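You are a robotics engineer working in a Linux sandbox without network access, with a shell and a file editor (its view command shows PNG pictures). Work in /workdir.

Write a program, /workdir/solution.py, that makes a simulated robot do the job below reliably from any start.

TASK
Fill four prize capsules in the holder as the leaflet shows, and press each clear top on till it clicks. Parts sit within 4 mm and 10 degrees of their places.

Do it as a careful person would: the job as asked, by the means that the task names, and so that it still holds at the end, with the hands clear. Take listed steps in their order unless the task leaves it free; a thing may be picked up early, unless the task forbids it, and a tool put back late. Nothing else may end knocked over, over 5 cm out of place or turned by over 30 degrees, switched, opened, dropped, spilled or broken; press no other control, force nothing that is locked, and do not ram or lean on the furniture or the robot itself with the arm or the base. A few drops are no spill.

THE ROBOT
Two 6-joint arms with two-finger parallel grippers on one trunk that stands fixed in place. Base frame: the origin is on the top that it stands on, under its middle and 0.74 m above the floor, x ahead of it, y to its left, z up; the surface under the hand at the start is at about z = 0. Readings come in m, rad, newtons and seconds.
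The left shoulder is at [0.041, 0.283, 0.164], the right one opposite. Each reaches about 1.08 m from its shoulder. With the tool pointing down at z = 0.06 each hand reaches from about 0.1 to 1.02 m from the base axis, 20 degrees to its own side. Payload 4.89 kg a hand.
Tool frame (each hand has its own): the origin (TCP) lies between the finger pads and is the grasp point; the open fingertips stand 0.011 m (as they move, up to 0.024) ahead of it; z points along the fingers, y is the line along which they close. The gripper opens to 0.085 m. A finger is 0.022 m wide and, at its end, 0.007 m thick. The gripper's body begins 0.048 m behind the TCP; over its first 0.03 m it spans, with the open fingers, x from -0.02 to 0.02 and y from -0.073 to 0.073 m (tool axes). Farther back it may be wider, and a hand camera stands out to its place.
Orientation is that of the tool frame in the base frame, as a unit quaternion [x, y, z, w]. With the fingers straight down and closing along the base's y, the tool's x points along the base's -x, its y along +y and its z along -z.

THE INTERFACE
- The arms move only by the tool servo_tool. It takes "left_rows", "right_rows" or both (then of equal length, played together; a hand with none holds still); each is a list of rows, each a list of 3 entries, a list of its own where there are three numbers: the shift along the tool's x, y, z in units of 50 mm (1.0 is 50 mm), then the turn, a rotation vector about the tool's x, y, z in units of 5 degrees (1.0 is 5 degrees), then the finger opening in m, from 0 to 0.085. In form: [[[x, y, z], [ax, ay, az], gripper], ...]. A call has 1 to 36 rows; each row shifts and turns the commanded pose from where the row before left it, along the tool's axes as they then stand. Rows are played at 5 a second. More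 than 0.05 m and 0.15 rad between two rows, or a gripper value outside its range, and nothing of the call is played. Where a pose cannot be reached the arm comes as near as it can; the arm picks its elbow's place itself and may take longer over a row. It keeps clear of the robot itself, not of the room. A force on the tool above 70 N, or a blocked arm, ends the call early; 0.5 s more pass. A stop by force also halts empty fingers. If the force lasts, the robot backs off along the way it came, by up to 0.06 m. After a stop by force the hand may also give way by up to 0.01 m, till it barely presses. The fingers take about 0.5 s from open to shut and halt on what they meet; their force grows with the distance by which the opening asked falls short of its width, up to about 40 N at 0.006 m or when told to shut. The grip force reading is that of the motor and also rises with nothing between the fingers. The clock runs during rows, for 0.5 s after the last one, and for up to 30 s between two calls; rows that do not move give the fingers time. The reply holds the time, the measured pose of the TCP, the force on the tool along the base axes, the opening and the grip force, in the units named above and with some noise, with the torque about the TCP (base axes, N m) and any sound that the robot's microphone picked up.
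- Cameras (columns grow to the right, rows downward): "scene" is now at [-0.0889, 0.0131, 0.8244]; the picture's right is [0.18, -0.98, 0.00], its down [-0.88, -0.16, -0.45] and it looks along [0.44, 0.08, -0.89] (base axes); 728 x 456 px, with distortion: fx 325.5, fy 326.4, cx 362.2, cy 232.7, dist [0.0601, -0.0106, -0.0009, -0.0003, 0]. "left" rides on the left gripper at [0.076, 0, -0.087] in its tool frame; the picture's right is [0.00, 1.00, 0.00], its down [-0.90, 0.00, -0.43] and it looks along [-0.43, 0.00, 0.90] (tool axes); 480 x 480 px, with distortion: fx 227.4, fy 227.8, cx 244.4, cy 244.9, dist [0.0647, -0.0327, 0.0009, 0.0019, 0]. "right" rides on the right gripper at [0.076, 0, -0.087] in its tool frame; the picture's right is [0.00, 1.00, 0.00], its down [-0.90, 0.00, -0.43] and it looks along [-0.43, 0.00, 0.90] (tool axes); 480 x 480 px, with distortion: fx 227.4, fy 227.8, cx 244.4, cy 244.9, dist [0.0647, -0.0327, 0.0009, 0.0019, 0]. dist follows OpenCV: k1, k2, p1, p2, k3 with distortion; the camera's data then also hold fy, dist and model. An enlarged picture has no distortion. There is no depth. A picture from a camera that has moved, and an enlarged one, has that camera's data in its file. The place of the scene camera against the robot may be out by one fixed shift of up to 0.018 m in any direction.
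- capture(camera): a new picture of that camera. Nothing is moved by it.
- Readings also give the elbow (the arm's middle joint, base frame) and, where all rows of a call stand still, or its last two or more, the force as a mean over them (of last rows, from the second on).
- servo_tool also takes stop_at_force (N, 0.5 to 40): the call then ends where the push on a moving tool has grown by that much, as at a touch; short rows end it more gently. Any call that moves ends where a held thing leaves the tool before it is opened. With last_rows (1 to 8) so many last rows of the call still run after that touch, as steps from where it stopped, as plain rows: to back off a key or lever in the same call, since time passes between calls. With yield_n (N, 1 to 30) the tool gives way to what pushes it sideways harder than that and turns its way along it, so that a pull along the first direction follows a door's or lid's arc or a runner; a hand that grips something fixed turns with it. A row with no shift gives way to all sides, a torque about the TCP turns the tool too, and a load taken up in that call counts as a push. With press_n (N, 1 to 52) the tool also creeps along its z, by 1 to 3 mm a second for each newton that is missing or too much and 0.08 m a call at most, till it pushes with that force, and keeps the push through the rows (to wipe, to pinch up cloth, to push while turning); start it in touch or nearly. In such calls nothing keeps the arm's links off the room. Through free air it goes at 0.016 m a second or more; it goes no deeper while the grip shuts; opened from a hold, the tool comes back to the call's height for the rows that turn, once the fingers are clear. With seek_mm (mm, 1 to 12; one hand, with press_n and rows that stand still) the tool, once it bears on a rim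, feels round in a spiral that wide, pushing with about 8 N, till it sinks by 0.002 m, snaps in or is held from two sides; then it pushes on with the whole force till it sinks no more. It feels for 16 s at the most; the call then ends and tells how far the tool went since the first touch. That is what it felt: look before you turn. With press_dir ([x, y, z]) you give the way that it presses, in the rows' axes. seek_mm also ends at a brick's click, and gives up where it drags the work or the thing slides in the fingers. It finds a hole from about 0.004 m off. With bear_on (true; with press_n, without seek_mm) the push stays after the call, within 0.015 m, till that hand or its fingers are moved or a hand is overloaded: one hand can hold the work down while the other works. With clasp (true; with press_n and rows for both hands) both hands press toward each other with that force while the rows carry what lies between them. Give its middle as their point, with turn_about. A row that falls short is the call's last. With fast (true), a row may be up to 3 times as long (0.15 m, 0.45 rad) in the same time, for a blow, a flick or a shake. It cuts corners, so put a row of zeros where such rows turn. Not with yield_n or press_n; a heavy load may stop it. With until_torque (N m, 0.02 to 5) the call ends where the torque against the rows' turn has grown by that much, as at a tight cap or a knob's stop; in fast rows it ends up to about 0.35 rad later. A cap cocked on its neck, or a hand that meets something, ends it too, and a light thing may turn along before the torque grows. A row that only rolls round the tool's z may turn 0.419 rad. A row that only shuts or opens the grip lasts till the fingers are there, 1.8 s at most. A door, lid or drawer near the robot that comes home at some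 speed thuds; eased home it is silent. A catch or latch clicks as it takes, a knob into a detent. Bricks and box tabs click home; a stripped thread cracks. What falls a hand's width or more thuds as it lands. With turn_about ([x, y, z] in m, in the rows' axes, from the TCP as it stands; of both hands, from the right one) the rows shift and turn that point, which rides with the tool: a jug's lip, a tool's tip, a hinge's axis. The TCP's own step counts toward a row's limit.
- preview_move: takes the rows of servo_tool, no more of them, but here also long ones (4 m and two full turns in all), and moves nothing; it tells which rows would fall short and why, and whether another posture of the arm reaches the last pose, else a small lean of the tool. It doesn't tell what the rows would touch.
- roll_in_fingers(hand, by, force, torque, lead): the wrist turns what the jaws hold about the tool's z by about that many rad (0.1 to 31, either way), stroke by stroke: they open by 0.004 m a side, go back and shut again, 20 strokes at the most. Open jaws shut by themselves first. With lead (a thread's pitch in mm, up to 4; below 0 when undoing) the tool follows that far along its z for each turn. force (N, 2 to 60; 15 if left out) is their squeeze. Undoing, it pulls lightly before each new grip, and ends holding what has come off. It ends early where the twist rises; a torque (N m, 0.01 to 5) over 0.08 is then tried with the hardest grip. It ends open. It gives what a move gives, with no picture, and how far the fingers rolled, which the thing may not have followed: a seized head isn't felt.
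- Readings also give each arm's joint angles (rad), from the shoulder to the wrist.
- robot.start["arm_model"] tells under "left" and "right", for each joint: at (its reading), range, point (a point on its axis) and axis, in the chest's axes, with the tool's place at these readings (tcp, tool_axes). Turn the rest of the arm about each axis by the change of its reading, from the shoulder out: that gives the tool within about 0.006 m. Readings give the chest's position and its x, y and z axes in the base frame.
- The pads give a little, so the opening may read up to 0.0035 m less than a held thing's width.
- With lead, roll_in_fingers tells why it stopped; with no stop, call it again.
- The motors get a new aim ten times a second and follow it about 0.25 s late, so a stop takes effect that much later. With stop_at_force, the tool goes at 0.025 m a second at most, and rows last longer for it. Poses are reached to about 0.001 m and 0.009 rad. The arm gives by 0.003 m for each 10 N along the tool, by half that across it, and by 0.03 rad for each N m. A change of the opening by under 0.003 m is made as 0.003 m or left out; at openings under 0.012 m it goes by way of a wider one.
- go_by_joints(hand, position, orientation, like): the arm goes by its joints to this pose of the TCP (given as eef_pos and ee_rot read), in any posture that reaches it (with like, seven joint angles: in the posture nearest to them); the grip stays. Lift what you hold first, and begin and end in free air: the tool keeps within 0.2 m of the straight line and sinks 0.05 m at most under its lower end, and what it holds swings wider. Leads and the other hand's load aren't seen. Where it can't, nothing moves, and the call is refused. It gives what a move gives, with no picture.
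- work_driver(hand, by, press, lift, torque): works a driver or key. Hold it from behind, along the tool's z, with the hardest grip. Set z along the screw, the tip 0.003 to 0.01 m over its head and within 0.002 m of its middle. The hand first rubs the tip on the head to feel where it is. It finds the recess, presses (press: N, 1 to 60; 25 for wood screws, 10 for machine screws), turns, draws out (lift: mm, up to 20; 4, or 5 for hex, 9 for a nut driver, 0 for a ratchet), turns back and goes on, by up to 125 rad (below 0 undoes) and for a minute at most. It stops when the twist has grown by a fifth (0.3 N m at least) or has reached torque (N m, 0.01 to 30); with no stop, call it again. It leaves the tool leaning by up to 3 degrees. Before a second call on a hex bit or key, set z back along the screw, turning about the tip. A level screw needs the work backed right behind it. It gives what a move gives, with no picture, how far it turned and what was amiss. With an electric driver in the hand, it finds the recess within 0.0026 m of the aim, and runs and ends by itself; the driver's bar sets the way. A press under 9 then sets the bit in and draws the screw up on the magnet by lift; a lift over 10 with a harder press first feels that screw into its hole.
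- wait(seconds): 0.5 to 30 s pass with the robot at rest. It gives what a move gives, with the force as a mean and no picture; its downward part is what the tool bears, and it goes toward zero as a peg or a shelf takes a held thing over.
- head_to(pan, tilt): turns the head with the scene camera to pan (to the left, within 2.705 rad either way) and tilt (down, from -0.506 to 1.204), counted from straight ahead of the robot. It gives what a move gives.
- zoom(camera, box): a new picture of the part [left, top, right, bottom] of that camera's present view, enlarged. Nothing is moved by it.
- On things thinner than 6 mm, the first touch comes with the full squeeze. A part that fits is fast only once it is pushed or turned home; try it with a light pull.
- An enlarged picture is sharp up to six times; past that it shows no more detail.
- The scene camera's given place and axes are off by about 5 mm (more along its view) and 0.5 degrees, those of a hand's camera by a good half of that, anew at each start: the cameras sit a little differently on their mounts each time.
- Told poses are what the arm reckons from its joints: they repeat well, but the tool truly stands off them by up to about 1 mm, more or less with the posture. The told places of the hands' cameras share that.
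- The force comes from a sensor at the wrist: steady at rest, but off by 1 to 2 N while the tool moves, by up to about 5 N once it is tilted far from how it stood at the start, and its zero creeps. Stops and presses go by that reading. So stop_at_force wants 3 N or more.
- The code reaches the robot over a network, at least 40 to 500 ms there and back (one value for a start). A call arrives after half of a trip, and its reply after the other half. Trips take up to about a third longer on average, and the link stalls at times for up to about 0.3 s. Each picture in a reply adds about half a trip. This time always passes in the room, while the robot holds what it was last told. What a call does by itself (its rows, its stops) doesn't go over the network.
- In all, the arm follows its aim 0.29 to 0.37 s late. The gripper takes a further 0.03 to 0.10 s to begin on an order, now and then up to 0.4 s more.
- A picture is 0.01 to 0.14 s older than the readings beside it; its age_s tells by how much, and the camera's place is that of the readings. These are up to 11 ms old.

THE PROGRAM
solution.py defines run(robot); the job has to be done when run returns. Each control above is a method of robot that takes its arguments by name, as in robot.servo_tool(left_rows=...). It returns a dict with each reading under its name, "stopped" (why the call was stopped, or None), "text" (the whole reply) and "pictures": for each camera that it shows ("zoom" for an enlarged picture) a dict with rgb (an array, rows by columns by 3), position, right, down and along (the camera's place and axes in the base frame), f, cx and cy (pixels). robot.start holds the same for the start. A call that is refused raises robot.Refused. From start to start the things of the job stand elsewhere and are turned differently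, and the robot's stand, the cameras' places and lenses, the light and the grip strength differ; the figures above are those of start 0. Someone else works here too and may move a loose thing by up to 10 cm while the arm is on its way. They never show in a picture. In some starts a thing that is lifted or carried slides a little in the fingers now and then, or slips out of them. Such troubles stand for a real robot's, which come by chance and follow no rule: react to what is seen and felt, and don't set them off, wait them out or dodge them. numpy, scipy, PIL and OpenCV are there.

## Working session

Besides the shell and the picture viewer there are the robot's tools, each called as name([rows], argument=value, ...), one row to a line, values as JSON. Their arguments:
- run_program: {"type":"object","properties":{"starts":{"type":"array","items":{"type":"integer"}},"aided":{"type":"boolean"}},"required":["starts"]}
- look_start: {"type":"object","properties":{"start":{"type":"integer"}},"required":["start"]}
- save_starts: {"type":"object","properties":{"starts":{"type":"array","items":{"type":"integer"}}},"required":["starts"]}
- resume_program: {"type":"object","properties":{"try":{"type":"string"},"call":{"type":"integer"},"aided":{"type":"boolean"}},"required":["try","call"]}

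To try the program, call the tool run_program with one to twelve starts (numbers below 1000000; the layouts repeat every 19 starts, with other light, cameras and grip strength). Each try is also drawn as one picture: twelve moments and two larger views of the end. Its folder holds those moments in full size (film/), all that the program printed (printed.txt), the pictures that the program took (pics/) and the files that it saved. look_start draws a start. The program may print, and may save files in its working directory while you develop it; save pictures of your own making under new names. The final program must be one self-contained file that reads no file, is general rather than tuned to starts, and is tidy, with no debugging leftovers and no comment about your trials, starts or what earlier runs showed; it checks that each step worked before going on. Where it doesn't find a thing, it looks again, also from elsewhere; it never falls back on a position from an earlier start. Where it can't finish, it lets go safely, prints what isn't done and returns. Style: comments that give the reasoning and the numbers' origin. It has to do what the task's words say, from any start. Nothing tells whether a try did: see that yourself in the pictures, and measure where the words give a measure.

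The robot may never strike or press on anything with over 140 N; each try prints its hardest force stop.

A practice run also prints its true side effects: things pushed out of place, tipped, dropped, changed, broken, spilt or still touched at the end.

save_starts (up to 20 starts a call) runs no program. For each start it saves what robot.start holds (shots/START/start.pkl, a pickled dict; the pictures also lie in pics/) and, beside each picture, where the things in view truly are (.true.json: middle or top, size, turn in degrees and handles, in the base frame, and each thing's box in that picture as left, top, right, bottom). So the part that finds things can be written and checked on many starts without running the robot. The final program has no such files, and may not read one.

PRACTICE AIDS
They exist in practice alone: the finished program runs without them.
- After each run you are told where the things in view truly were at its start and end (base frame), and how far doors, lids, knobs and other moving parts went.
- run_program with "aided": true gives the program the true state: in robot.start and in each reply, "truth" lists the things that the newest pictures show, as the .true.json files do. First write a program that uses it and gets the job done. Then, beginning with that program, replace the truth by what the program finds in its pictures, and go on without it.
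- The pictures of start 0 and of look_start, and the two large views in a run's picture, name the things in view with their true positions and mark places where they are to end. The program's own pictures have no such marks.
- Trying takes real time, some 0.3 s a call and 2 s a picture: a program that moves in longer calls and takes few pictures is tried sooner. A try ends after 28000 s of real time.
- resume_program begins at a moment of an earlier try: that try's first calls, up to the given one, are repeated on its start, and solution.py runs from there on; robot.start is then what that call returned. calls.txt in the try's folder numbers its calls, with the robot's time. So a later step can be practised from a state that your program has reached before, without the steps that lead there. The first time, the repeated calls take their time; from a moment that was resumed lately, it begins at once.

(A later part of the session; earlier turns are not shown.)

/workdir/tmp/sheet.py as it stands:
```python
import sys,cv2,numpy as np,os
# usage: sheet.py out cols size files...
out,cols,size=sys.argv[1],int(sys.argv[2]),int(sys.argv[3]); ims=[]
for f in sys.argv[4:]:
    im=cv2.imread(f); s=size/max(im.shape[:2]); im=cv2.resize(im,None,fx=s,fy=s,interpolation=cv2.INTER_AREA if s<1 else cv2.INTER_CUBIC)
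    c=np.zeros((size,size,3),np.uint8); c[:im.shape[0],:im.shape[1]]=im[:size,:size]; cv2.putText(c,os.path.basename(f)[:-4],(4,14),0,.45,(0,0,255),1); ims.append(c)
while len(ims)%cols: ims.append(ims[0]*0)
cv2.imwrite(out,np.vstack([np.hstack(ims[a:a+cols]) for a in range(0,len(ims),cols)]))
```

run_program(starts=[0,4,9,13], aided=true)

```text
start 0: the program ran to its end; ended at 1402 s after 961 calls; force stops 0; side effects: none; picture: runs/031_start0/film.png
truly, at the start (base frame, m): capsule cup middle [0.014, 0.16, 0.014], turned 38.0 degrees; dice prize middle [0.258, 0.254, 0.009], turned 103.0 degrees; capsule cup middle [0.251, 0.148, 0.014], turned -159.0 degrees; heart prize middle [0.346, -0.197, 0.008], turned 144.0 degrees; capsule cup middle [0.326, 0.294, 0.014], turned -175.0 degrees; flower prize middle [0.159, 0.264, 0.008], turned 149.0 degrees; capsule cup middle [0.368, 0.214, 0.014], turned -165.0 degrees; star prize middle [0.296, -0.173, 0.008], turned 168.0 degrees; capsule top middle [0.363, 0.094, 0.014], turned 176.0 degrees; capsule top middle [0.149, -0.266, 0.014], turned -32.0 degrees; capsule top middle [0.216, -0.165, 0.014], turned 127.0 degrees; capsule top middle [0.285, -0.274, 0.014], turned 176.0 degrees; leaflet middle [0.525, 0.01, 0.133], turned -91.0 degrees; twine reel middle [0.57, -0.48, 0.03], turned -100.0 degrees; twine reel middle [0.57, 0.48, 0.03], turned 180.0 degrees
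truly, at the end (base frame, m): capsule cup middle [0.199, 0.042, 0.022], turned 35.0 degrees; dice prize middle [0.197, 0.043, 0.021], turned -91.0 degrees; capsule cup middle [0.198, -0.042, 0.022], turned -158.0 degrees; heart prize middle [0.198, -0.041, 0.02], turned -90.0 degrees; capsule cup middle [0.282, 0.042, 0.022], turned -52.0 degrees; flower prize middle [0.284, 0.042, 0.02], turned -89.0 degrees; capsule cup middle [0.282, -0.042, 0.022], turned -165.0 degrees; star prize middle [0.283, -0.04, 0.02], turned -90.0 degrees; capsule top middle [0.282, 0.042, 0.044], turned 176.0 degrees; capsule top middle [0.323, 0.145, 0.014], turned 61.0 degrees; capsule top middle [0.282, -0.042, 0.044], turned 131.0 degrees; capsule top middle [0.199, 0.042, 0.044], turned 177.0 degrees; case cover middle [0.342, 0.688, 0.058], turned -90.0 degrees; drip board middle [0.201, 0.71, 0.003], turned -90.0 degrees; twine reel middle [0.56, 0.59, 0.03], turned -140.0 degrees; twine reel middle [0.57, -0.48, 0.03], turned -100.0 degrees

start 4: the program ran to its end; ended at 413 s after 326 calls; force stops 0; side effects: none; picture: runs/031_start4/film.png
truly, at the start (base frame, m): capsule cup middle [0.183, 0.156, 0.014], turned -159.0 degrees; dice prize middle [0.421, -0.012, 0.009], turned 134.0 degrees; capsule cup middle [0.297, 0.431, 0.014], turned 140.0 degrees; heart prize middle [0.1, -0.168, 0.008], turned -133.0 degrees; capsule cup middle [0.186, 0.029, 0.014], turned 117.0 degrees; flower prize middle [0.399, 0.117, 0.008], turned 49.0 degrees; capsule cup middle [0.237, 0.304, 0.014], turned 70.0 degrees; star prize middle [0.395, 0.055, 0.008], turned -27.0 degrees; capsule top middle [0.351, -0.234, 0.014], turned 142.0 degrees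; capsule top middle [0.216, -0.187, 0.014], turned -23.0 degrees; capsule top middle [0.397, -0.107, 0.014], turned 122.0 degrees; capsule top middle [0.191, -0.075, 0.014], turned 153.0 degrees; twine reel middle [0.62, 0.58, 0.03], turned 180.0 degrees; leaflet middle [0.57, 0.105, 0.133], turned -86.0 degrees; twine reel middle [0.62, -0.38, 0.03], turned -100.0 degrees; twine reel middle [0.61, 0.69, 0.03], turned -140.0 degrees
truly, at the end (base frame, m): capsule cup middle [0.248, 0.142, 0.022], turned -159.0 degrees; dice prize middle [0.421, -0.012, 0.009], turned 134.0 degrees; capsule cup middle [0.248, 0.058, 0.022], turned 136.0 degrees; heart prize middle [0.25, 0.06, 0.023], turned -89.0 degrees; capsule cup middle [0.332, 0.141, 0.022], turned 116.0 degrees; flower prize middle [0.399, 0.117, 0.008], turned 49.0 degrees; capsule cup middle [0.333, 0.058, 0.022], turned 60.0 degrees; star prize middle [0.395, 0.055, 0.008], turned -27.0 degrees; capsule top middle [0.351, -0.234, 0.014], turned 142.0 degrees; capsule top middle [0.216, -0.187, 0.014], turned -23.0 degrees; capsule top middle [0.397, -0.107, 0.014], turned 122.0 degrees; capsule top middle [0.191, -0.075, 0.014], turned 153.0 degrees; case cover middle [0.392, 0.788, 0.058], turned -90.0 degrees; drip board middle [0.251, 0.81, 0.003], turned -90.0 degrees; large flower middle [0.19, -0.89, 0.018], turned -39.0 degrees; twine reel middle [0.62, 0.58, 0.03], turned 180.0 degrees

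start 9: the program ran to its end; ended at 805 s after 560 calls; force stops 0; side effects: none; picture: runs/031_start9/film.png
truly, at the start (base frame, m): capsule cup middle [0.096, 0.054, 0.014], turned -147.0 degrees; dice prize middle [0.371, -0.236, 0.009], turned -158.0 degrees; capsule cup middle [0.228, -0.158, 0.014], turned -80.0 degrees; heart prize middle [0.132, -0.108, 0.008], turned -31.0 degrees; capsule cup middle [0.31, -0.165, 0.014], turned -88.0 degrees; flower prize middle [0.39, -0.124, 0.008], turned 153.0 degrees; capsule cup middle [0.272, 0.338, 0.014], turned 42.0 degrees; star prize middle [0.159, 0.08, 0.008], turned -174.0 degrees; capsule top middle [0.172, -0.351, 0.014], turned -137.0 degrees; capsule top middle [0.29, -0.342, 0.014], turned -176.0 degrees; capsule top middle [0.368, -0.321, 0.014], turned -161.0 degrees; capsule top middle [0.081, -0.21, 0.014], turned -9.0 degrees; leaflet middle [0.534, -0.021, 0.133], turned -90.0 degrees; twine reel middle [0.57, -0.53, 0.03], turned -100.0 degrees; twine reel middle [0.57, 0.43, 0.03], turned 180.0 degrees
truly, at the end (base frame, m): capsule cup middle [0.199, -0.008, 0.022], turned -147.0 degrees; dice prize middle [0.198, -0.008, 0.021], turned -89.0 degrees; capsule cup middle [0.198, -0.092, 0.022], turned -77.0 degrees; heart prize middle [0.199, -0.092, 0.02], turned -87.0 degrees; capsule cup middle [0.283, -0.008, 0.022], turned -91.0 degrees; flower prize middle [0.283, -0.008, 0.02], turned -89.0 degrees; capsule cup middle [0.282, -0.092, 0.022], turned -41.0 degrees; star prize middle [0.283, -0.093, 0.02], turned -90.0 degrees; capsule top middle [0.199, -0.008, 0.044], turned -148.0 degrees; capsule top middle [0.198, -0.092, 0.044], turned -176.0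 degrees; capsule top middle [0.282, -0.092, 0.044], turned -161.0 degrees; capsule top middle [0.283, -0.008, 0.044], turned -69.0 degrees; case cover middle [0.342, 0.638, 0.058], turned -90.0 degrees; twine reel middle [0.57, -0.53, 0.03], turned -100.0 degrees; twine reel middle [0.57, 0.43, 0.03], turned 180.0 degrees; taper insert middle [0.325, 0.9, 0.008], turned -90.0 degrees

start 13: the program ran to its end; ended at 274 s after 214 calls; force stops 0; side effects: none; picture: runs/031_start13/film.png
truly, at the start (base frame, m): capsule cup middle [0.422, 0.245, 0.014], turned 154.0 degrees; dice prize middle [0.348, 0.39, 0.009], turned 9.0 degrees; capsule cup middle [0.218, 0.439, 0.014], turned 86.0 degrees; heart prize middle [0.463, -0.206, 0.008], turned 16.0 degrees; capsule cup middle [0.418, 0.14, 0.014], turned -82.0 degrees; flower prize middle [0.44, 0.44, 0.008], turned -9.0 degrees; capsule cup middle [0.133, 0.28, 0.014], turned 84.0 degrees; star prize middle [0.178, 0.179, 0.008], turned -74.0 degrees; capsule top middle [0.144, -0.071, 0.014], turned -132.0 degrees; capsule top middle [0.218, -0.23, 0.014], turned 60.0 degrees; capsule top middle [0.405, -0.021, 0.014], turned 8.0 degrees; capsule top middle [0.113, 0.064, 0.014], turned -81.0 degrees; leaflet middle [0.583, 0.094, 0.133], turned -90.0 degrees; twine reel middle [0.62, -0.38, 0.03], turned -100.0 degrees; twine reel middle [0.62, 0.58, 0.03], turned 180.0 degrees
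truly, at the end (base frame, m): capsule cup middle [0.422, 0.245, 0.014], turned 154.0 degrees; dice prize middle [0.348, 0.39, 0.009], turned 9.0 degrees; capsule cup middle [0.218, 0.439, 0.014], turned 86.0 degrees; heart prize middle [0.463, -0.206, 0.008], turned 16.0 degrees; capsule cup middle [0.426, 0.067, 0.014], turned -81.0 degrees; flower prize middle [0.44, 0.44, 0.008], turned -9.0 degrees; capsule cup middle [0.332, 0.057, 0.022], turned 84.0 degrees; star prize middle [0.178, 0.179, 0.008], turned -74.0 degrees; capsule top middle [0.144, -0.071, 0.014], turned -132.0 degrees; capsule top middle [0.218, -0.23, 0.014], turned 60.0 degrees; capsule top middle [0.405, -0.021, 0.014], turned 8.0 degrees; capsule top middle [0.113, 0.064, 0.014], turned -81.0 degrees; case cover middle [0.392, 0.788, 0.058], turned -90.0 degrees; drip board middle [0.251, 0.81, 0.003], turned -90.0 degrees; twine reel middle [0.62, 0.58, 0.03], turned 180.0 degrees; large flower middle [0.19, -0.89, 0.018], turned -39.0 degrees
```

```bash
cd /workdir; python3 tmp/s1.py 031; echo; tail -45 runs/031_start13/log.txt | cut -c1-220
```

```text
== 031_start0 [960 1402s] end h212 s0.9 q.85  3 | d272 s0.8 q.84  1 | s310 s0.3 q.84  1 | f364 s0.5 q.81  1
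   86 [86 127s] CHAOS yellow [0.056 0.073]
   87 Trying again: the part slipped out of the fingers.
   407 Trying again: the top is not where it was seen.
   447 [447 632s] CHAOS top [-0.068 -0.232]
   448 Trying again: the part slipped out of the fingers.
   466 [466 655s] CHAOS top [-0.025 -0.196]
   467 Trying again: the part slipped out of the fingers.
   505 Trying again: the top is not where it was seen.
   629 [629 875s] CHAOS top [0.043 0.166]
   630 Trying again: the part slipped out of the fingers.
   956 Stopped: 20 attempts have not got a top clicked on the blue cup.  Not done: a top clicked on the blue cup.
   0 [0 0s] VERDICT h 1.0 0, blue:top?, d 1.7 -1, s 2.0 0, f 0.9 1
== 031_start4 [325 413s] end h216 s0.7 q.54 90/90 1
   177 Trying again: the heart is not where it was seen.
   216 Trying again: the heart lies tumbled in its cup.
   222 Trying again: the heart lies tumbled in its cup.
   236 Trying again: the heart lies tumbled in its cup.
   242 Trying again: the heart lies tumbled in its cup.
   248 Trying again: the heart lies tumbled in its cup.
   254 Trying again: the heart lies tumbled in its cup.
   260 Trying again: the heart lies tumbled in its cup.
   266 Trying again: the heart lies tumbled in its cup.
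   272 Trying again: the heart lies tumbled in its cup.
   278 Trying again: the heart lies tumbled in its cup.
   284 Trying again: the heart lies tumbled in its cup.
   290 Trying again: the heart lies tumbled in its cup.
   296 Trying again: the heart lies tumbled in its cup.
   302 Trying again: the heart lies tumbled in its cup.
   308 Trying again: the heart lies tumbled in its cup.
   314 Trying again: the heart lies tumbled in its cup.
   320 Trying again: the heart lies tumbled in its cup.
   323 Stopped: 20 attempts have not got the heart in the blue cup.  Not done: the heart in the blue cup; the die in the pink cup; the star in the green cup;
   0 [0 0s] VERDICT h 4.1 1, blue:top?, pink:dice?, pink:top?, green:star?, green:top?, yellow:flower?, yellow:top?, BAD blue heart 4.1 yaw 1 tilt 90
== 031_start9 [559 805s] end h256 s0.7 q.90  2 | d299 s0.4 q.86  1 | s334 s0.7 q.87  1 | f371 s0.7 q.70  1
   66 [66 102s] CHAOS green [0.063 0.29 ]
   67 Trying again: the part slipped out of the fingers.
   103 [103 157s] CHAOS green [0.125 0.02 ]
   104 Trying again: the part slipped out of the fingers.
   140 [140 212s] CHAOS yellow [0.042 0.042]
   141 Trying again: the part slipped out of the fingers.
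   464 [464 658s] CHAOS top [ 0.043 -0.205]
   465 Trying again: the part slipped out of the fingers.
   0 [0 0s] VERDICT h 1.0 3, d 1.0 1, s 1.0 0, f 0.1 1
== 031_start13 [213 274s] end 
   94 Trying again: there is no way to grip the yellow.
   100 Trying again: there is no way to grip the yellow.
   106 Trying again: there is no way to grip the yellow.
   112 Trying again: there is no way to grip the yellow.
   118 Trying again: there is no way to grip the yellow.
   124 Trying again: there is no way to grip the yellow.
   130 Trying again: there is no way to grip the yellow.
   136 Trying again: there is no way to grip the yellow.
   142 Trying again: there is no way to grip the yellow.
   148 Trying again: there is no way to grip the yellow.
   154 Trying again: there is no way to grip the yellow.
   160 Trying again: there is no way to grip the yellow.
   166 Trying again: there is no way to grip the yellow.
   172 Trying again: there is no way to grip the yellow.
   178 Trying again: there is no way to grip the yellow.
   184 Trying again: there is no way to grip the yellow.
   190 Trying again: there is no way to grip the yellow.
   196 Trying again: there is no way to grip the yellow.
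   202 Trying again: there is no way to grip the yellow.
   208 Trying again: there is no way to grip the yellow.
   211 Stopped: 20 attempts have not got the yellow cup on its ring.  Not done: the yellow cup on its ring; the blue cup on its ring; the pink cup on its rin
   0 [0 0s] VERDICT blue:heart?, blue:cup?, blue:top?, pink:dice?, pink:cup?, pink:top?, green:star?, green:top?, yellow:flower?, yellow:cup?, yellow:top?

[148 204s] RECOVER [0.306, 0.173, 0.078, 2.269, 0.0] 
[151 207s] note 1 top(0.15,-0.07)1.0 top(0.22,-0.23)1.0 die(0.35,0.39)1.0 heart(0.46,-0.20)1.0 blue(0.21,0.44)1.0 top(0.41,-0.02)1.0 yellow(0.33,0.15)1.0 star(0.18,0.18)1.0 flower(0.44,0.44)0.9 yellow(0.43,0.06)0.9 pink(
[154 210s]  cup yellow False err [-0.3, 85.7, 0.0] tilt 0/0
Trying again: there is no way to grip the yellow.
[154 210s] RECOVER [0.306, 0.172, 0.078, 2.269, 0.0] 
[157 213s] note 1 top(0.15,-0.07)1.0 top(0.22,-0.23)1.0 die(0.35,0.39)1.0 heart(0.46,-0.20)1.0 blue(0.21,0.44)1.0 top(0.41,-0.02)1.0 yellow(0.33,0.15)1.0 star(0.18,0.18)1.0 flower(0.44,0.44)0.9 yellow(0.43,0.06)0.9 pink(
[160 216s]  cup yellow False err [-0.3, 85.7, 0.0] tilt 0/0
Trying again: there is no way to grip the yellow.
[160 216s] RECOVER [0.306, 0.173, 0.078, 2.269, 0.0] 
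[163 219s] note 1 top(0.15,-0.07)1.0 top(0.22,-0.23)1.0 die(0.35,0.39)1.0 heart(0.46,-0.20)1.0 blue(0.21,0.44)1.0 top(0.41,-0.02)1.0 yellow(0.33,0.15)1.0 star(0.18,0.18)1.0 flower(0.44,0.44)0.9 yellow(0.43,0.06)0.9 top(0
[166 222s]  cup yellow False err [-0.3, 85.7, 0.0] tilt 0/0
Trying again: there is no way to grip the yellow.
[166 222s] RECOVER [0.306, 0.172, 0.078, 2.269, 0.0] 
[169 225s] note 1 top(0.15,-0.07)1.0 top(0.22,-0.23)1.0 die(0.35,0.39)1.0 heart(0.46,-0.20)1.0 blue(0.21,0.44)1.0 top(0.41,-0.02)1.0 yellow(0.33,0.15)1.0 star(0.18,0.18)1.0 flower(0.44,0.44)0.9 yellow(0.43,0.06)0.9 top(0
[172 228s]  cup yellow False err [-0.3, 85.7, 0.0] tilt 0/0
Trying again: there is no way to grip the yellow.
[172 228s] RECOVER [0.306, 0.173, 0.079, 2.269, 0.0] 
[175 231s] note 1 top(0.15,-0.07)1.0 top(0.22,-0.23)1.0 die(0.35,0.39)1.0 heart(0.46,-0.20)1.0 blue(0.21,0.44)1.0 top(0.41,-0.02)1.0 yellow(0.33,0.15)1.0 star(0.18,0.18)1.0 flower(0.44,0.44)0.9 yellow(0.43,0.06)0.9 pink(
[178 234s]  cup yellow False err [-0.3, 85.7, 0.0] tilt 0/0
Trying again: there is no way to grip the yellow.
[178 234s] RECOVER [0.307, 0.172, 0.078, 2.269, 0.0] 
[181 237s] note 1 top(0.15,-0.07)1.0 top(0.22,-0.23)1.0 die(0.35,0.39)1.0 heart(0.46,-0.20)1.0 blue(0.21,0.44)1.0 top(0.41,-0.02)1.0 yellow(0.33,0.15)1.0 star(0.18,0.18)1.0 flower(0.44,0.44)0.9 yellow(0.43,0.06)0.9 pink(
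[184 240s]  cup yellow False err [-0.3, 85.7, 0.0] tilt 0/0
Trying again: there is no way to grip the yellow.
[184 240s] RECOVER [0.306, 0.173, 0.078, 2.269, 0.0] 
[187 243s] note 1 top(0.15,-0.07)1.0 top(0.22,-0.23)1.0 die(0.35,0.39)1.0 heart(0.46,-0.20)1.0 blue(0.21,0.44)1.0 top(0.41,-0.02)1.0 yellow(0.33,0.15)1.0 star(0.18,0.18)1.0 flower(0.44,0.44)0.9 yellow(0.43,0.06)0.9 top(0
[190 246s]  cup yellow False err [-0.3, 85.7, 0.0] tilt 0/0
Trying again: there is no way to grip the yellow.
[190 246s] RECOVER [0.307, 0.173, 0.078, 2.269, 0.0] 
[193 249s] note 1 top(0.15,-0.07)1.0 top(0.22,-0.23)1.0 die(0.35,0.39)1.0 heart(0.46,-0.20)1.0 blue(0.21,0.44)1.0 top(0.41,-0.02)1.0 yellow(0.33,0.15)1.0 star(0.18,0.18)1.0 flower(0.44,0.44)0.9 yellow(0.43,0.06)0.9 pink(
[196 252s]  cup yellow False err [-0.3, 85.7, 0.0] tilt 0/0
Trying again: there is no way to grip the yellow.
[196 252s] RECOVER [0.306, 0.173, 0.078, 2.269, 0.0] 
[199 255s] note 1 top(0.15,-0.07)1.0 top(0.22,-0.23)1.0 die(0.35,0.39)1.0 heart(0.46,-0.20)1.0 blue(0.21,0.44)1.0 top(0.41,-0.02)1.0 yellow(0.33,0.15)1.0 star(0.18,0.18)1.0 flower(0.44,0.44)0.9 yellow(0.43,0.06)0.9 top(0
[202 258s]  cup yellow False err [-0.3, 85.7, 0.0] tilt 0/0
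Trying again: there is no way to grip the yellow.
[202 258s] RECOVER [0.306, 0.173, 0.078, 2.269, 0.0] 
[205 261s] note 1 top(0.15,-0.07)1.0 top(0.22,-0.23)1.0 die(0.35,0.39)1.0 heart(0.46,-0.20)1.0 blue(0.21,0.44)1.0 top(0.41,-0.02)1.0 yellow(0.33,0.15)1.0 star(0.18,0.18)1.0 flower(0.44,0.44)0.9 yellow(0.43,0.06)0.9 pink(
[208 264s]  cup yellow False err [-0.3, 85.7, 0.0] tilt 0/0
Trying again: there is no way to grip the yellow.
[208 264s] RECOVER [0.307, 0.172, 0.078, 2.269, 0.0] 
[211 267s] note 1 top(0.15,-0.07)1.0 top(0.22,-0.23)1.0 die(0.35,0.39)1.0 heart(0.46,-0.20)1.0 blue(0.21,0.44)1.0 top(0.41,-0.02)1.0 yellow(0.33,0.15)1.0 star(0.18,0.18)1.0 flower(0.44,0.44)0.9 yellow(0.43,0.06)0.9 pink(
Stopped: 20 attempts have not got the yellow cup on its ring.  Not done: the yellow cup on its ring; the blue cup on its ring; the pink cup on its ring; the heart in the blue cup; the die in the pink cup; the star in the
[213 274s] end
[0 0s] VERDICT blue:heart?, blue:cup?, blue:top?, pink:dice?, pink:cup?, pink:top?, green:star?, green:top?, yellow:flower?, yellow:cup?, yellow:top?
```

```bash
cd /workdir; head -32 runs/031_start13/log.txt | cut -c1-330; echo; grep -n "" runs/031_start4/log.txt | sed -n 22,55p | cut -c1-260
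```

```text
[40 57s] cal right 4 [0.2896, 0.1004, -0.0032] [-0.3, -1.6, -2.4, 0.7, -2.1, 2.6] 0.97
[55 84s] cal left 4 [0.2897, 0.1007, -0.0006] [-0.3, -0.7, 0.6, -0.5, 0.8, -0.6] 0.97
[55 84s] note 8 top(0.15,-0.07)1.0 top(0.22,-0.23)1.0 green(0.13,0.28)1.0 die(0.35,0.39)1.0 heart(0.46,-0.20)1.0 blue(0.21,0.44)1.0 top(0.12,0.07)1.0 top(0.41,-0.02)1.0 yellow(0.42,0.14)1.0 star(0.18,0.18)1.0 pink(0.43,0.25)0.9 flower(0.44,0.44)0.9
[58 94s]  lie green l [0.132, 0.281, 0.014] q 0.95 err [-0.6, 0.8, -0.0] tilt 0/0
[58 94s] pick green left [0.134, 0.276, 0.031, 1.92, -0.4]
[64 105s]  held green q 0.77 moved [0.1, -0.0, 0.1] err [-0.8, 0.8, -0.1] tilt 0/0 | exp err [-0.9, 0.9, 0.0] tilt 0/0 gap 0.0497 19.3
[64 105s]  aside -0.4
[69 115s]  put short 0.9 [0.1, -0.3, 0.8] [0.26, 0.257, 0.03, 1.92, -0.4]
[74 121s]  lie green l [0.258, 0.262, 0.014] q 0.92 err [-0.0, 0.9, 0.0] tilt 0/0
[74 121s] pick green left [0.258, 0.262, 0.032, 1.92, 0.0]
[80 132s]  held green q 0.77 moved [0.0, -0.2, -0.1] err [-0.6, 0.9, 0.1] tilt 0/0 | exp err [-0.7, 0.8, -0.0] tilt 0/0 gap 0.0497 21.0
[83 135s]  held green q 0.67 moved [-0.3, 0.2, 0.1] err [-1.0, 0.8, 0.3] tilt 0/0 | exp err [-0.8, 0.6, 0.4] tilt 0/0 gap 0.0497 20.9
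[86 141s]  put short 0.9 [0.5, -0.1, 0.8] [0.332, 0.059, 0.039, 1.92, 0.0]
[91 147s]  cup green True err [0.1, 1.5, 0.0] tilt 0/0
[94 150s]  lie yellow l [0.334, 0.146, 0.014] q 0.46 err [2.1, 89.1, -8.0] tilt 180/0
Trying again: there is no way to grip the yellow.
[94 150s] RECOVER [0.418, 0.141, 0.081, 2.269, 0.0] 
[97 152s] note 1 top(0.15,-0.07)1.0 top(0.22,-0.23)1.0 die(0.35,0.39)1.0 heart(0.46,-0.20)1.0 blue(0.21,0.44)1.0 top(0.12,0.07)1.0 top(0.41,-0.02)1.0 yellow(0.33,0.15)1.0 star(0.18,0.18)1.0 flower(0.44,0.44)0.9 pink(0.42,0.25)1.0 yellow(0.43,0.06)0.9
[100 156s]  cup yellow False err [-0.3, 85.7, 0.0] tilt 0/0
Trying again: there is no way to grip the yellow.
[100 156s] RECOVER [0.307, 0.173, 0.079, 2.269, 0.0] 
[103 159s] note 1 top(0.15,-0.07)1.0 top(0.22,-0.23)1.0 die(0.35,0.39)1.0 heart(0.46,-0.20)1.0 blue(0.21,0.44)1.0 top(0.41,-0.02)1.0 yellow(0.33,0.15)1.0 star(0.18,0.18)1.0 flower(0.44,0.44)0.9 yellow(0.43,0.06)0.9 pink(0.42,0.25)1.0 top(0.12,0.07)1.0
[106 162s]  cup yellow False err [-0.3, 85.7, 0.0] tilt 0/0
Trying again: there is no way to grip the yellow.
[106 162s] RECOVER [0.306, 0.172, 0.078, 2.269, 0.0] 
[109 165s] note 1 top(0.15,-0.07)1.0 top(0.22,-0.23)1.0 die(0.35,0.39)1.0 heart(0.46,-0.20)1.0 blue(0.21,0.44)1.0 top(0.41,-0.02)1.0 yellow(0.33,0.15)1.0 star(0.18,0.18)1.0 flower(0.44,0.44)0.9 yellow(0.43,0.06)0.9 top(0.12,0.07)1.0 pink(0.42,0.25)1.0
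[112 168s]  cup yellow False err [-0.3, 85.7, 0.0] tilt 0/0
Trying again: there is no way to grip the yellow.
[112 168s] RECOVER [0.306, 0.172, 0.078, 2.269, 0.0] 
[115 170s] note 1 top(0.15,-0.07)1.0 top(0.22,-0.23)1.0 die(0.35,0.39)1.0 heart(0.46,-0.20)1.0 blue(0.21,0.44)1.0 top(0.41,-0.02)1.0 yellow(0.33,0.15)1.0 star(0.18,0.18)1.0 flower(0.44,0.44)0.9 yellow(0.43,0.06)0.9 top(0.12,0.07)1.0 pink(0.42,0.25)1.0
[118 174s]  cup yellow False err [-0.3, 85.7, 0.0] tilt 0/0
Trying again: there is no way to grip the yellow.

22:[116 172s] pick blue left [0.298, 0.432, 0.032, 0.524, 0.2]
23:[122 182s]  held blue q 0.75 moved [-0.1, 0.4, 0.2] err [-0.4, 0.7, 0.3] tilt 0/0 | exp err [-0.2, 0.3, 0.5] tilt 0/0 gap 0.0497 18.7
24:[122 182s]  aside 0.2
25:[127 192s]  put short 0.7 [-0.4, -0.2, 0.6] [0.303, 0.326, 0.031, 0.524, 0.2]
26:[132 197s]  lie blue l [0.3, 0.325, 0.014] q 0.93 err [-0.2, -0.0, 0.0] tilt 0/0
27:[132 197s] pick blue left [0.3, 0.325, 0.032, 0.524, 0.0]
28:[138 207s]  held blue q 0.81 moved [-0.4, 0.8, 0.2] err [-0.7, 0.2, -0.1] tilt 0/0 | exp err [-0.6, -0.7, 0.1] tilt 0/0 gap 0.0497 17.5
29:[141 211s]  held blue q 0.72 moved [0.1, 0.1, -0.1] err [-0.8, -0.1, -0.1] tilt 0/0 | exp err [-0.7, -0.0, -0.2] tilt 0/0 gap 0.0497 17.3
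30:[144 216s]  put short 1.1 [-0.0, 0.6, 0.9] [0.248, 0.057, 0.039, 0.524, 0.0]
31:[149 221s]  cup blue True err [-0.2, -0.3, 0.0] tilt 0/0
32:[152 224s]  lie pink l [0.182, 0.157, 0.014] q 0.93 err [-0.8, 0.6, 0.0] tilt 0/0
33:[155 226s]  lie pink l [0.182, 0.157, 0.014] q 0.94 err [-0.8, 0.5, 0.0] tilt 0/0
34:[155 226s] pick pink left [0.182, 0.157, 0.032, 0.0, 0.0]
35:[161 236s]  held pink q 0.77 moved [-0.1, -0.0, 0.0] err [-0.2, 0.1, -0.0] tilt 0/0 | exp err [-0.2, 0.1, 0.0] tilt 0/0 gap 0.0500 18.0
36:[164 238s]  held pink q 0.78 moved [-0.1, 0.2, -0.0] err [-0.1, 0.0, 0.0] tilt 0/0 | exp err [-0.2, -0.2, -0.0] tilt 0/0 gap 0.0500 18.1
37:[167 243s]  put short 1.1 [0.6, 0.4, 0.9] [0.248, 0.141, 0.039, 0.0, 0.0]
38:[172 248s]  cup pink True err [-0.2, -0.4, 0.0] tilt 0/0
39:[177 260s]  lie heart r [0.045, -0.156, 0.008] q 0.00 err [-66.3, 80.3, 0.0] yaw -28 tilt 0/0
40:Trying again: the heart is not where it was seen.
41:[177 260s] RECOVER [0.097, -0.159, 0.084, -0.82, 0.0] 
42:[180 262s] note 1 top(0.35,-0.23)1.0 top(0.40,-0.10)1.0 die(0.42,-0.01)1.0 star(0.39,0.05)0.9 flower(0.40,0.11)0.8 heart(0.11,-0.24)1.0 top(0.19,-0.08)1.0 top(0.22,-0.18)0.9
43:[183 267s]  lie heart r [0.112, -0.237, 0.008] q 0.98 err [1.2, -1.2, 0.0] yaw 1 tilt 0/0
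44:[183 267s] pick heart right [0.114, -0.228, 0.029, -1.438, -0.4]
45:[189 277s]  held heart q 0.94 moved [0.7, 0.0, -0.0] err [0.6, -0.4, 0.4] yaw 1 tilt 0/0 | exp err [0.7, -1.0, 0.7] yaw 1 tilt 0/0 gap 0.0206 18.5
46:[189 277s]  aside -0.4
47:[194 288s]  put short 1.1 [-0.1, -0.5, 1.0] [0.296, -0.13, 0.028, -0.698, -0.4]
48:[199 294s]  lie heart r [0.3, -0.138, 0.008] q 0.97 err [0.6, 0.4, 0.0] yaw 0 tilt 0/0
49:[199 294s] pick heart right [0.294, -0.128, 0.034, -0.785, 0.0]
50:[205 304s]  held heart q 0.86 moved [0.5, -0.3, 0.0] err [-0.2, 0.5, -0.4] yaw 0 tilt 0/0 | exp err [0.3, 0.4, -0.4] yaw 0 tilt 0/0 gap 0.0213 18.5
51:[208 306s]  held heart q 0.86 moved [-0.1, -0.1, -0.6] err [-0.5, 0.4, 0.3] yaw 10 tilt 31/32 | exp err [-0.8, 0.7, -0.2] yaw 10 tilt 31/32 gap 0.0213 18.6
52:[211 312s]  put short 0.7 [0.1, 0.0, -0.7] [0.252, 0.054, 0.058, -0.82, 0.55]
53:[216 317s]  lie heart r [0.248, 0.063, 0.019] q 0.54 err [-1.6, 3.3, -3.4] yaw -67 tilt 90/90
54:[216 317s]  cup blue True err [0.2, 0.2, 0.0] tilt 0/0
55:Trying again: the heart lies tumbled in its cup.
```

```bash
cd /workdir; awk -F'[][ ]' '{n=$2} {print}' runs/031_start0/log.txt | sed -n '/^\[39[0-9] /,$p' | cut -c1-200 | head -120
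```

```text
[394 559s]  veil True [0.12 0.2  0.3 ]
[394 559s]  lie flower l [0.284, 0.044, 0.019] q 0.13 err [1.6, 1.0, -0.0] yaw 1 tilt 0/0
[399 566s]   servo {'press_n': 15}  [0.2845, 0.0424, 0.0817] [-1.1, -0.2, 16.5]
[400 568s]   servo {'press_n': 30}  [0.2844, 0.0422, 0.0804] [-3.8, 2.6, 29.4]
[400 568s]   TEXT heard: snap
[407 581s]  lie top r [0.144, -0.114, 0.014] q 0.00 err [6.8, 17.6, 0.0] tilt 0/0
Trying again: the top is not where it was seen.
[407 581s] RECOVER [0.215, -0.166, 0.074, 0.0, 0.0] 
[410 583s] note 1 top(0.15,-0.26)1.1 top(0.29,-0.27)1.1 top(0.14,-0.13)1.1
[413 586s]  lie top r [0.138, -0.132, 0.014] q 0.88 err [1.1, -0.1, 0.0] tilt 0/0
[413 586s] pick top right [0.138, -0.132, 0.023, 0.0, 0.0]
[419 596s]  held top q 0.95 moved [0.6, 0.2, -0.2] err [0.1, 0.4, -0.3] tilt 0/0 | exp err [0.7, 0.2, -0.5] tilt 0/0 gap 0.0505 19.0
[422 599s]  held top q 0.93 moved [0.1, 0.1, -0.3] err [0.3, 0.2, 0.2] tilt 0/0 | exp err [0.4, 0.1, -0.1] tilt 0/0 gap 0.0505 18.8
[425 604s]  put short 0.6 [-0.2, 0.6, -0.1] [0.283, -0.042, 0.055, 0.0, 0.0]
[430 609s]  veil True [0.07 0.09 0.17]
[430 609s]  lie star r [0.282, -0.04, 0.019] q 0.46 err [0.4, 0.0, -0.0] yaw -1 tilt 0/0
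[435 616s]   servo {'press_n': 15}  [0.2829, -0.0415, 0.0806] [-3.0, -3.0, 14.0]
[435 616s]   TEXT heard: snap
[439 622s]  lie top r [0.15, -0.265, 0.014] q 0.94 err [0.7, 0.6, 0.0] tilt 0/0
[439 622s] pick top right [0.15, -0.265, 0.026, 1.222, 0.4]
[445 632s]  held top q 0.90 moved [-0.1, -0.2, -0.1] err [0.6, 0.5, 0.0] tilt 0/0 | exp err [0.4, 0.4, 0.0] tilt 0/0 gap 0.0502 18.1
[445 632s]  aside 0.4
[447 632s] CHAOS top [-0.068 -0.232]
[448 636s]   servo {} chaos [0.1728, -0.2318, 0.0669] [-0.6, 0.4, -0.3]
Trying again: the part slipped out of the fingers.
[448 636s] RECOVER [0.173, -0.232, 0.067, 1.222, 0.4] chaos
[452 640s] note 1 top(0.10,-0.22)1.1 top(0.29,-0.27)1.0
[455 642s]  lie top r [0.104, -0.215, 0.014] q 0.83 err [0.6, 0.5, 0.0] tilt 180/180
[458 645s]  lie top r [0.103, -0.215, 0.014] q 0.68 err [0.4, 1.1, 0.0] tilt 180/180
[458 645s] pick top right [0.106, -0.201, 0.038, 1.396, 0.75]
[464 655s]  held top q 0.50 moved [-0.1, -0.6, 0.8] err [0.9, 1.4, -0.4] tilt 180/179 | exp err [0.4, 1.9, 0.2] tilt 180/179 gap 0.0502 18.7
[464 655s]  aside -0.55
[466 655s] CHAOS top [-0.025 -0.196]
[467 662s]   servo {} chaos [0.2151, -0.1956, 0.0833] [-0.3, 0.0, 0.1]
Trying again: the part slipped out of the fingers.
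[467 662s] RECOVER [0.215, -0.196, 0.083, 2.166, -0.396] chaos
[470 664s] note 1 top(0.18,-0.15)1.2 top(0.28,-0.27)1.0
[473 667s]  lie top r [0.178, -0.152, 0.014] q 0.68 err [-4.6, 7.5, 0.0] tilt 0/180
[473 667s] pick top right [0.178, -0.152, 0.023, 2.094, 0.0]
[479 677s]  held top q 0.28 moved [1.2, -0.4, 0.7] err [-4.2, 7.5, -1.0] tilt 0/179 | exp err [-5.1, 8.3, -0.3] tilt 0/179 gap 0.0502 17.5
[482 680s]  held top q 0.27 moved [1.7, -0.4, 0.5] err [-6.4, 3.7, -0.5] tilt 0/179 | exp err [-8.1, 4.2, -0.0] tilt 0/179 gap 0.0502 17.4
[485 685s]  put short 0.4 [-0.4, 0.2, -0.0] [0.198, 0.043, 0.055, 2.618, 0.0]
[490 690s]  veil True [0.05 0.08 0.19]
[490 690s]  lie die r [0.182, 0.034, 0.021] q 0.17 err [-14.7, -9.3, -0.0] yaw 107 tilt 180/0
[495 697s]   servo {'press_n': 15}  [0.1989, 0.0428, 0.06] [-0.4, -2.8, 15.5]
[496 699s]   servo {'press_n': 30}  [0.1994, 0.0428, 0.0596] [-2.5, -6.2, 29.6]
[497 701s]   servo {'press_n': 42}  [0.1998, 0.043, 0.0594] [-2.3, -8.4, 40.6]
[498 703s]   servo {'press_n': 52}  [0.1994, 0.0431, 0.0592] [-3.4, -11.5, 52.3]
[502 707s]  lie top r [0.151, 0.048, 0.044] q 0.53 err [-49.1, 6.6, -0.0] tilt 0/173
[505 709s]  lie top r [0.036, 0.097, 0.014] q 0.00 err [-163.6, 55.8, -31.0] tilt 0/173
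Trying again: the top is not where it was seen.
[505 709s] RECOVER [0.151, 0.048, 0.103, 2.618, 0.0] 
[508 711s] note 1 top(0.28,-0.27)1.0
[511 715s]  lie top r [0.285, -0.273, 0.014] q 0.92 err [0.2, 1.3, 0.0] tilt 0/0
[511 715s] pick top right [0.285, -0.273, 0.023, 2.967, 0.0]
[517 725s]  held top q 0.95 moved [0.3, -1.2, 0.0] err [0.1, 0.7, 0.2] tilt 0/0 | exp err [-0.4, -0.4, 0.2] tilt 0/0 gap 0.0505 19.1
[520 730s]  held top q 0.82 moved [0.1, -0.1, -0.0] err [0.8, 1.5, 0.4] tilt 1/0 | exp err [0.8, 1.4, 0.4] tilt 0/0 gap 0.0505 19.1
[523 735s]  put short 1.0 [0.5, 0.3, 0.8] [0.199, 0.041, 0.055, 2.967, 0.0]
[528 740s]  veil True [0.04 0.11 0.16]
[528 740s]  lie die r [0.191, 0.046, 0.021] q 0.29 err [-6.5, 4.0, -0.0] yaw -105 tilt 180/0
[535 750s]   servo {'press_n': 15}  [0.1982, 0.0438, 0.0802] [-3.0, -3.2, 15.6]
[535 750s]   TEXT heard: snap
[562 780s] note 8 top(0.23,0.10)1.2
[562 780s] rummage top
[565 785s]  lie top l [0.331, -0.141, 0.021] q 0.00 err [48.7, -99.1, -22.0] tilt 0/0
[565 785s]  veil False [0.58 0.73 0.77]
[568 790s]  lie top l [0.233, 0.103, 0.014] q 0.68 err [1.7, 1.9, -1.0] tilt 180/170
[571 793s]  lie top l [0.228, 0.097, 0.014] q 0.63 err [-2.7, -3.5, -1.0] tilt 0/170
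[574 797s]  lie top l [0.233, 0.103, 0.014] q 0.69 err [1.6, 1.9, -1.0] tilt 180/170
[577 801s]  lie top l [0.232, 0.102, 0.014] q 0.68 err [0.8, 0.9, -1.0] tilt 180/170
[577 801s] pick top left [0.239, 0.114, 0.038, 1.047, 0.75]
[583 811s]  held top q 0.28 moved [-0.9, -0.7, -0.3] err [1.2, 1.0, -1.1] tilt 180/170 | exp err [0.2, 0.6, -0.7] tilt 180/170 gap 0.0508 19.1
[583 811s]  aside -0.55
[588 822s]  put short 0.8 [0.3, 0.4, 0.6] [0.243, 0.145, 0.042, 0.698, -0.55]
[593 829s]  lie top l [0.275, 0.17, 0.014] q 0.77 no truth
[596 830s]  lie top l [0.268, 0.166, 0.014] q 0.66 no truth
[599 833s]  lie top l [0.275, 0.17, 0.014] q 0.75 no truth
[602 836s]  lie top l [0.275, 0.17, 0.014] q 0.70 no truth
[602 836s] pick top left [0.285, 0.179, 0.038, 0.698, 0.75]
[608 846s]  held top q 0.68 moved [0.2, -0.2, 0.3] err [0.8, 0.3, -0.3] tilt 179/180 | exp err [0.9, 0.7, -0.2] tilt 180/180 gap 0.0502 18.9
[608 846s]  aside -0.55
[613 856s]  put short 2.2 [-0.4, 0.1, 2.2] [0.263, 0.165, 0.043, 0.698, -0.55]
[618 863s]  lie top l [0.297, 0.193, 0.014] q 0.76 err [1.3, 0.4, 0.0] tilt 180/180
[621 865s]  lie top l [0.297, 0.194, 0.014] q 0.75 err [1.3, 0.8, 0.0] tilt 180/180
[621 865s] pick top left [0.308, 0.203, 0.038, 0.698, 0.75]
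[627 875s]  held top q 0.65 moved [0.1, -0.4, 0.7] err [1.2, 0.3, -0.1] tilt 179/179 | exp err [1.4, 0.9, 0.3] tilt 180/179 gap 0.0508 18.2
[627 875s]  aside -0.55
[629 875s] CHAOS top [0.043 0.166]
[630 881s]   servo {} chaos [0.2843, 0.1664, 0.0837] [1.6, -0.7, 0.2]
Trying again: the part slipped out of the fingers.
[630 881s] RECOVER [0.284, 0.166, 0.084, 0.698, -0.55] chaos
[633 883s] note 1 top(0.32,0.20)1.1
[636 886s]  lie top l [0.321, 0.2, 0.014] q 0.78 err [1.1, 0.1, 0.0] tilt 180/180
[639 888s]  lie top l [0.321, 0.2, 0.014] q 0.75 err [1.0, 0.2, 0.0] tilt 180/180
[639 888s] pick top left [0.331, 0.209, 0.038, 0.698, 0.75]
[645 898s]  held top q 0.67 moved [0.2, -0.4, 0.4] err [0.7, 0.0, -0.3] tilt 179/180 | exp err [0.7, 0.6, -0.1] tilt 180/180 gap 0.0502 19.1
[645 898s]  aside -0.55
[650 908s]  put short 2.5 [0.6, 0.0, 2.4] [0.306, 0.166, 0.043, 0.698, -0.55]
[655 916s]  lie top l [0.34, 0.194, 0.014] q 0.74 err [1.5, 0.8, 0.0] tilt 180/180
[658 917s]  lie top l [0.341, 0.194, 0.014] q 0.76 err [1.6, 1.1, 0.0] tilt 180/180
[658 917s] pick top left [0.351, 0.203, 0.038, 0.698, 0.75]
[664 927s]  held top q 0.57 moved [0.3, -0.9, 0.7] err [0.6, 0.5, -0.4] tilt 180/179 | exp err [0.5, 1.6, -0.1] tilt 180/179 gap 0.0508 19.3
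[664 927s]  aside -0.55
[669 937s]  put short 2.1 [0.2, -0.2, 2.0] [0.327, 0.166, 0.043, 0.698, -0.55]
[674 944s]  lie top l [0.361, 0.192, 0.014] q 0.73 no truth
[677 946s]  lie top l [0.361, 0.193, 0.014] q 0.76 no truth
[677 946s] pick top left [0.372, 0.202, 0.038, 0.698, 0.75]
[683 956s]  held top q 0.70 moved [0.3, -0.7, 0.5] err [1.5, 0.3, -0.3] tilt 179/180 | exp err [1.5, 1.2, -0.1] tilt 180/180 gap 0.0502 18.8
[683 956s]  aside -0.55
[688 966s]  put short 1.6 [0.6, -0.0, 1.5] [0.327, 0.145, 0.043, 0.698, -0.55]
[693 973s]  lie top l [0.361, 0.171, 0.014] q 0.75 err [1.4, 0.9, 0.0] tilt 180/180
[696 975s]  lie top l [0.361, 0.171, 0.014] q 0.76 err [1.1, 0.9, 0.0] tilt 180/180
[696 975s] pick top left [0.372, 0.18, 0.038, 0.698, 0.75]
[702 985s]  held top q 0.65 moved [0.5, -0.2, 0.5] err [0.7, 0.2, -0.0] tilt 179/179 | exp err [1.1, 0.9, 0.0] tilt 180/179 gap 0.0508 18.6
[702 985s]  aside -0.55
[707 995s]  put short 2.2 [-0.1, 0.1, 2.2] [0.327, 0.145, 0.043, 0.698, -0.55]
[712 1002s]  lie top l [0.36, 0.173, 0.014] q 0.71 err [1.2, 0.3, 0.0] tilt 180/180
[715 1004s]  lie top l [0.36, 0.174, 0.014] q 0.76 err [1.1, 0.6, 0.0] tilt 180/180
[715 1004s] pick top left [0.371, 0.182, 0.038, 0.698, 0.75]
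[721 1014s]  held top q 0.67 moved [0.4, -0.7, 0.4] err [1.5, 0.3, -0.2] tilt 180/179 | exp err [1.5, 1.2, -0.1] tilt 180/179 gap 0.0508 18.8
```

```bash
cd /workdir; cat dev/rec.py; cat tmp/tr.py; python3 dev/rec.py tmp/a.png 4 400 031_start4:199,205,208,216; sed -n 205,218p runs/031_start4/calls.txt | cut -c1-260; grep -h -A3 "pick heart" runs/031_start{0,9}/log.txt | cut -c1-200
```

```text
"""Helpers to replay the pictures of a run offline."""
import sys,os,glob,re,pickle,numpy as np,cv2
sys.path.insert(0,'/workdir/dev')
def pic_files(run):
    calls=[l.split() for l in open(f'{run}/calls.txt') if l[0].isdigit()]
    ns=[int(c[0]) for c in calls if c[-1]=='zoom']
    fs=glob.glob(f'{run}/pics/*zoom*.png')
    def key(f):
        b=os.path.basename(f); m=re.findall(r'\d+',b); return (int(m[0]),len(b),b)
    fs.sort(key=key)
    assert len(fs)==len(ns),(len(fs),len(ns))
    return dict(zip(ns,fs))
class H: pass
def records(run,S):
    files=pic_files(run)
    for tag,n,name,mount,grey,holder,pic,args,truth in pickle.load(open(f'{run}/rec.pkl','rb')):
        h=H(); h.name,h.mount,h.grey,h.holder,h.pose=name,mount,grey,holder,None
        yield tag,n,(lambda pic=pic,n=n,h=h: S.View(dict(pic,rgb=cv2.imread(files[n])[...,::-1].copy()),h)),args,truth
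if __name__=='__main__':
    # rec.py out cols size run:n,n,n run:n,...
    fs=[]
    for a in sys.argv[4:]:
        r,ns=a.split(':'); f=pic_files(glob.glob(f'/workdir/runs/{r}')[0]); fs+=[f[int(n)] for n in ns.split(',')]
    os.system(f'python3 /workdir/tmp/sheet.py {" ".join(sys.argv[1:4])} {" ".join(fs)}')
import pickle,sys,numpy as np
run,name,n0=sys.argv[1],sys.argv[2],int(sys.argv[3])
prev=None
for x in pickle.load(open(f'/workdir/runs/{run}/rec.pkl','rb')):
    for t in x[-1]:
        if name in t['name'] and x[1]>=n0:
            s=(t['centre'],t['yaw'],t['tilt'])
            if s!=prev: print(x[1],x[0],s)
            prev=s
205 303.6 s zoom
206 303.8 s preview_move
207 306.4 s servo_tool
208 306.5 s zoom
209 307.9 s servo_tool
210 309.8 s servo_tool
211 311.6 s servo_tool
212 313.1 s servo_tool
213 314.9 s servo_tool
214 315.1 s preview_move
215 317.1 s servo_tool
216 317.2 s zoom
217 317.6 s preview_move
218 319.3 s servo_tool
[195 274s] pick heart right [0.358, -0.198, 0.034, 0.122, 0.0]
[201 284s]  held heart q 0.96 moved [0.6, 0.4, -0.0] err [-0.1, 0.7, 0.1] yaw 0 tilt 0/0 | exp err [0.5, 0.4, 0.1] yaw 0 tilt 0/0 gap 0.0211 18.8
[204 290s]  held heart q 0.81 moved [0.1, -1.1, 0.1] err [0.5, 0.4, -0.1] yaw 9 tilt 32/31 | exp err [-0.3, -0.3, -0.0] yaw 9 tilt 32/31 gap 0.0211 19.4
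[207 295s]  put short 0.9 [-0.5, -0.1, -0.8] [0.202, -0.045, 0.058, 2.316, -0.55]
--
[239 348s] pick heart right [0.121, -0.108, 0.034, 0.219, 0.0]
[245 359s]  held heart q 0.82 moved [0.0, -0.6, 0.0] err [-0.2, -0.2, -0.3] yaw 1 tilt 0/0 | exp err [-0.4, 0.4, -0.3] yaw -0 tilt 0/0 gap 0.0211 17.0
[248 363s]  held heart q 0.79 moved [-1.0, 0.2, -0.1] err [0.2, -0.4, -0.6] yaw 10 tilt 31/32 | exp err [-0.5, 0.1, -0.1] yaw 10 tilt 32/32 gap 0.0211 17.5
[251 368s]  put short 0.7 [0.0, 0.6, -0.5] [0.202, -0.097, 0.058, -0.821, 0.55]
```

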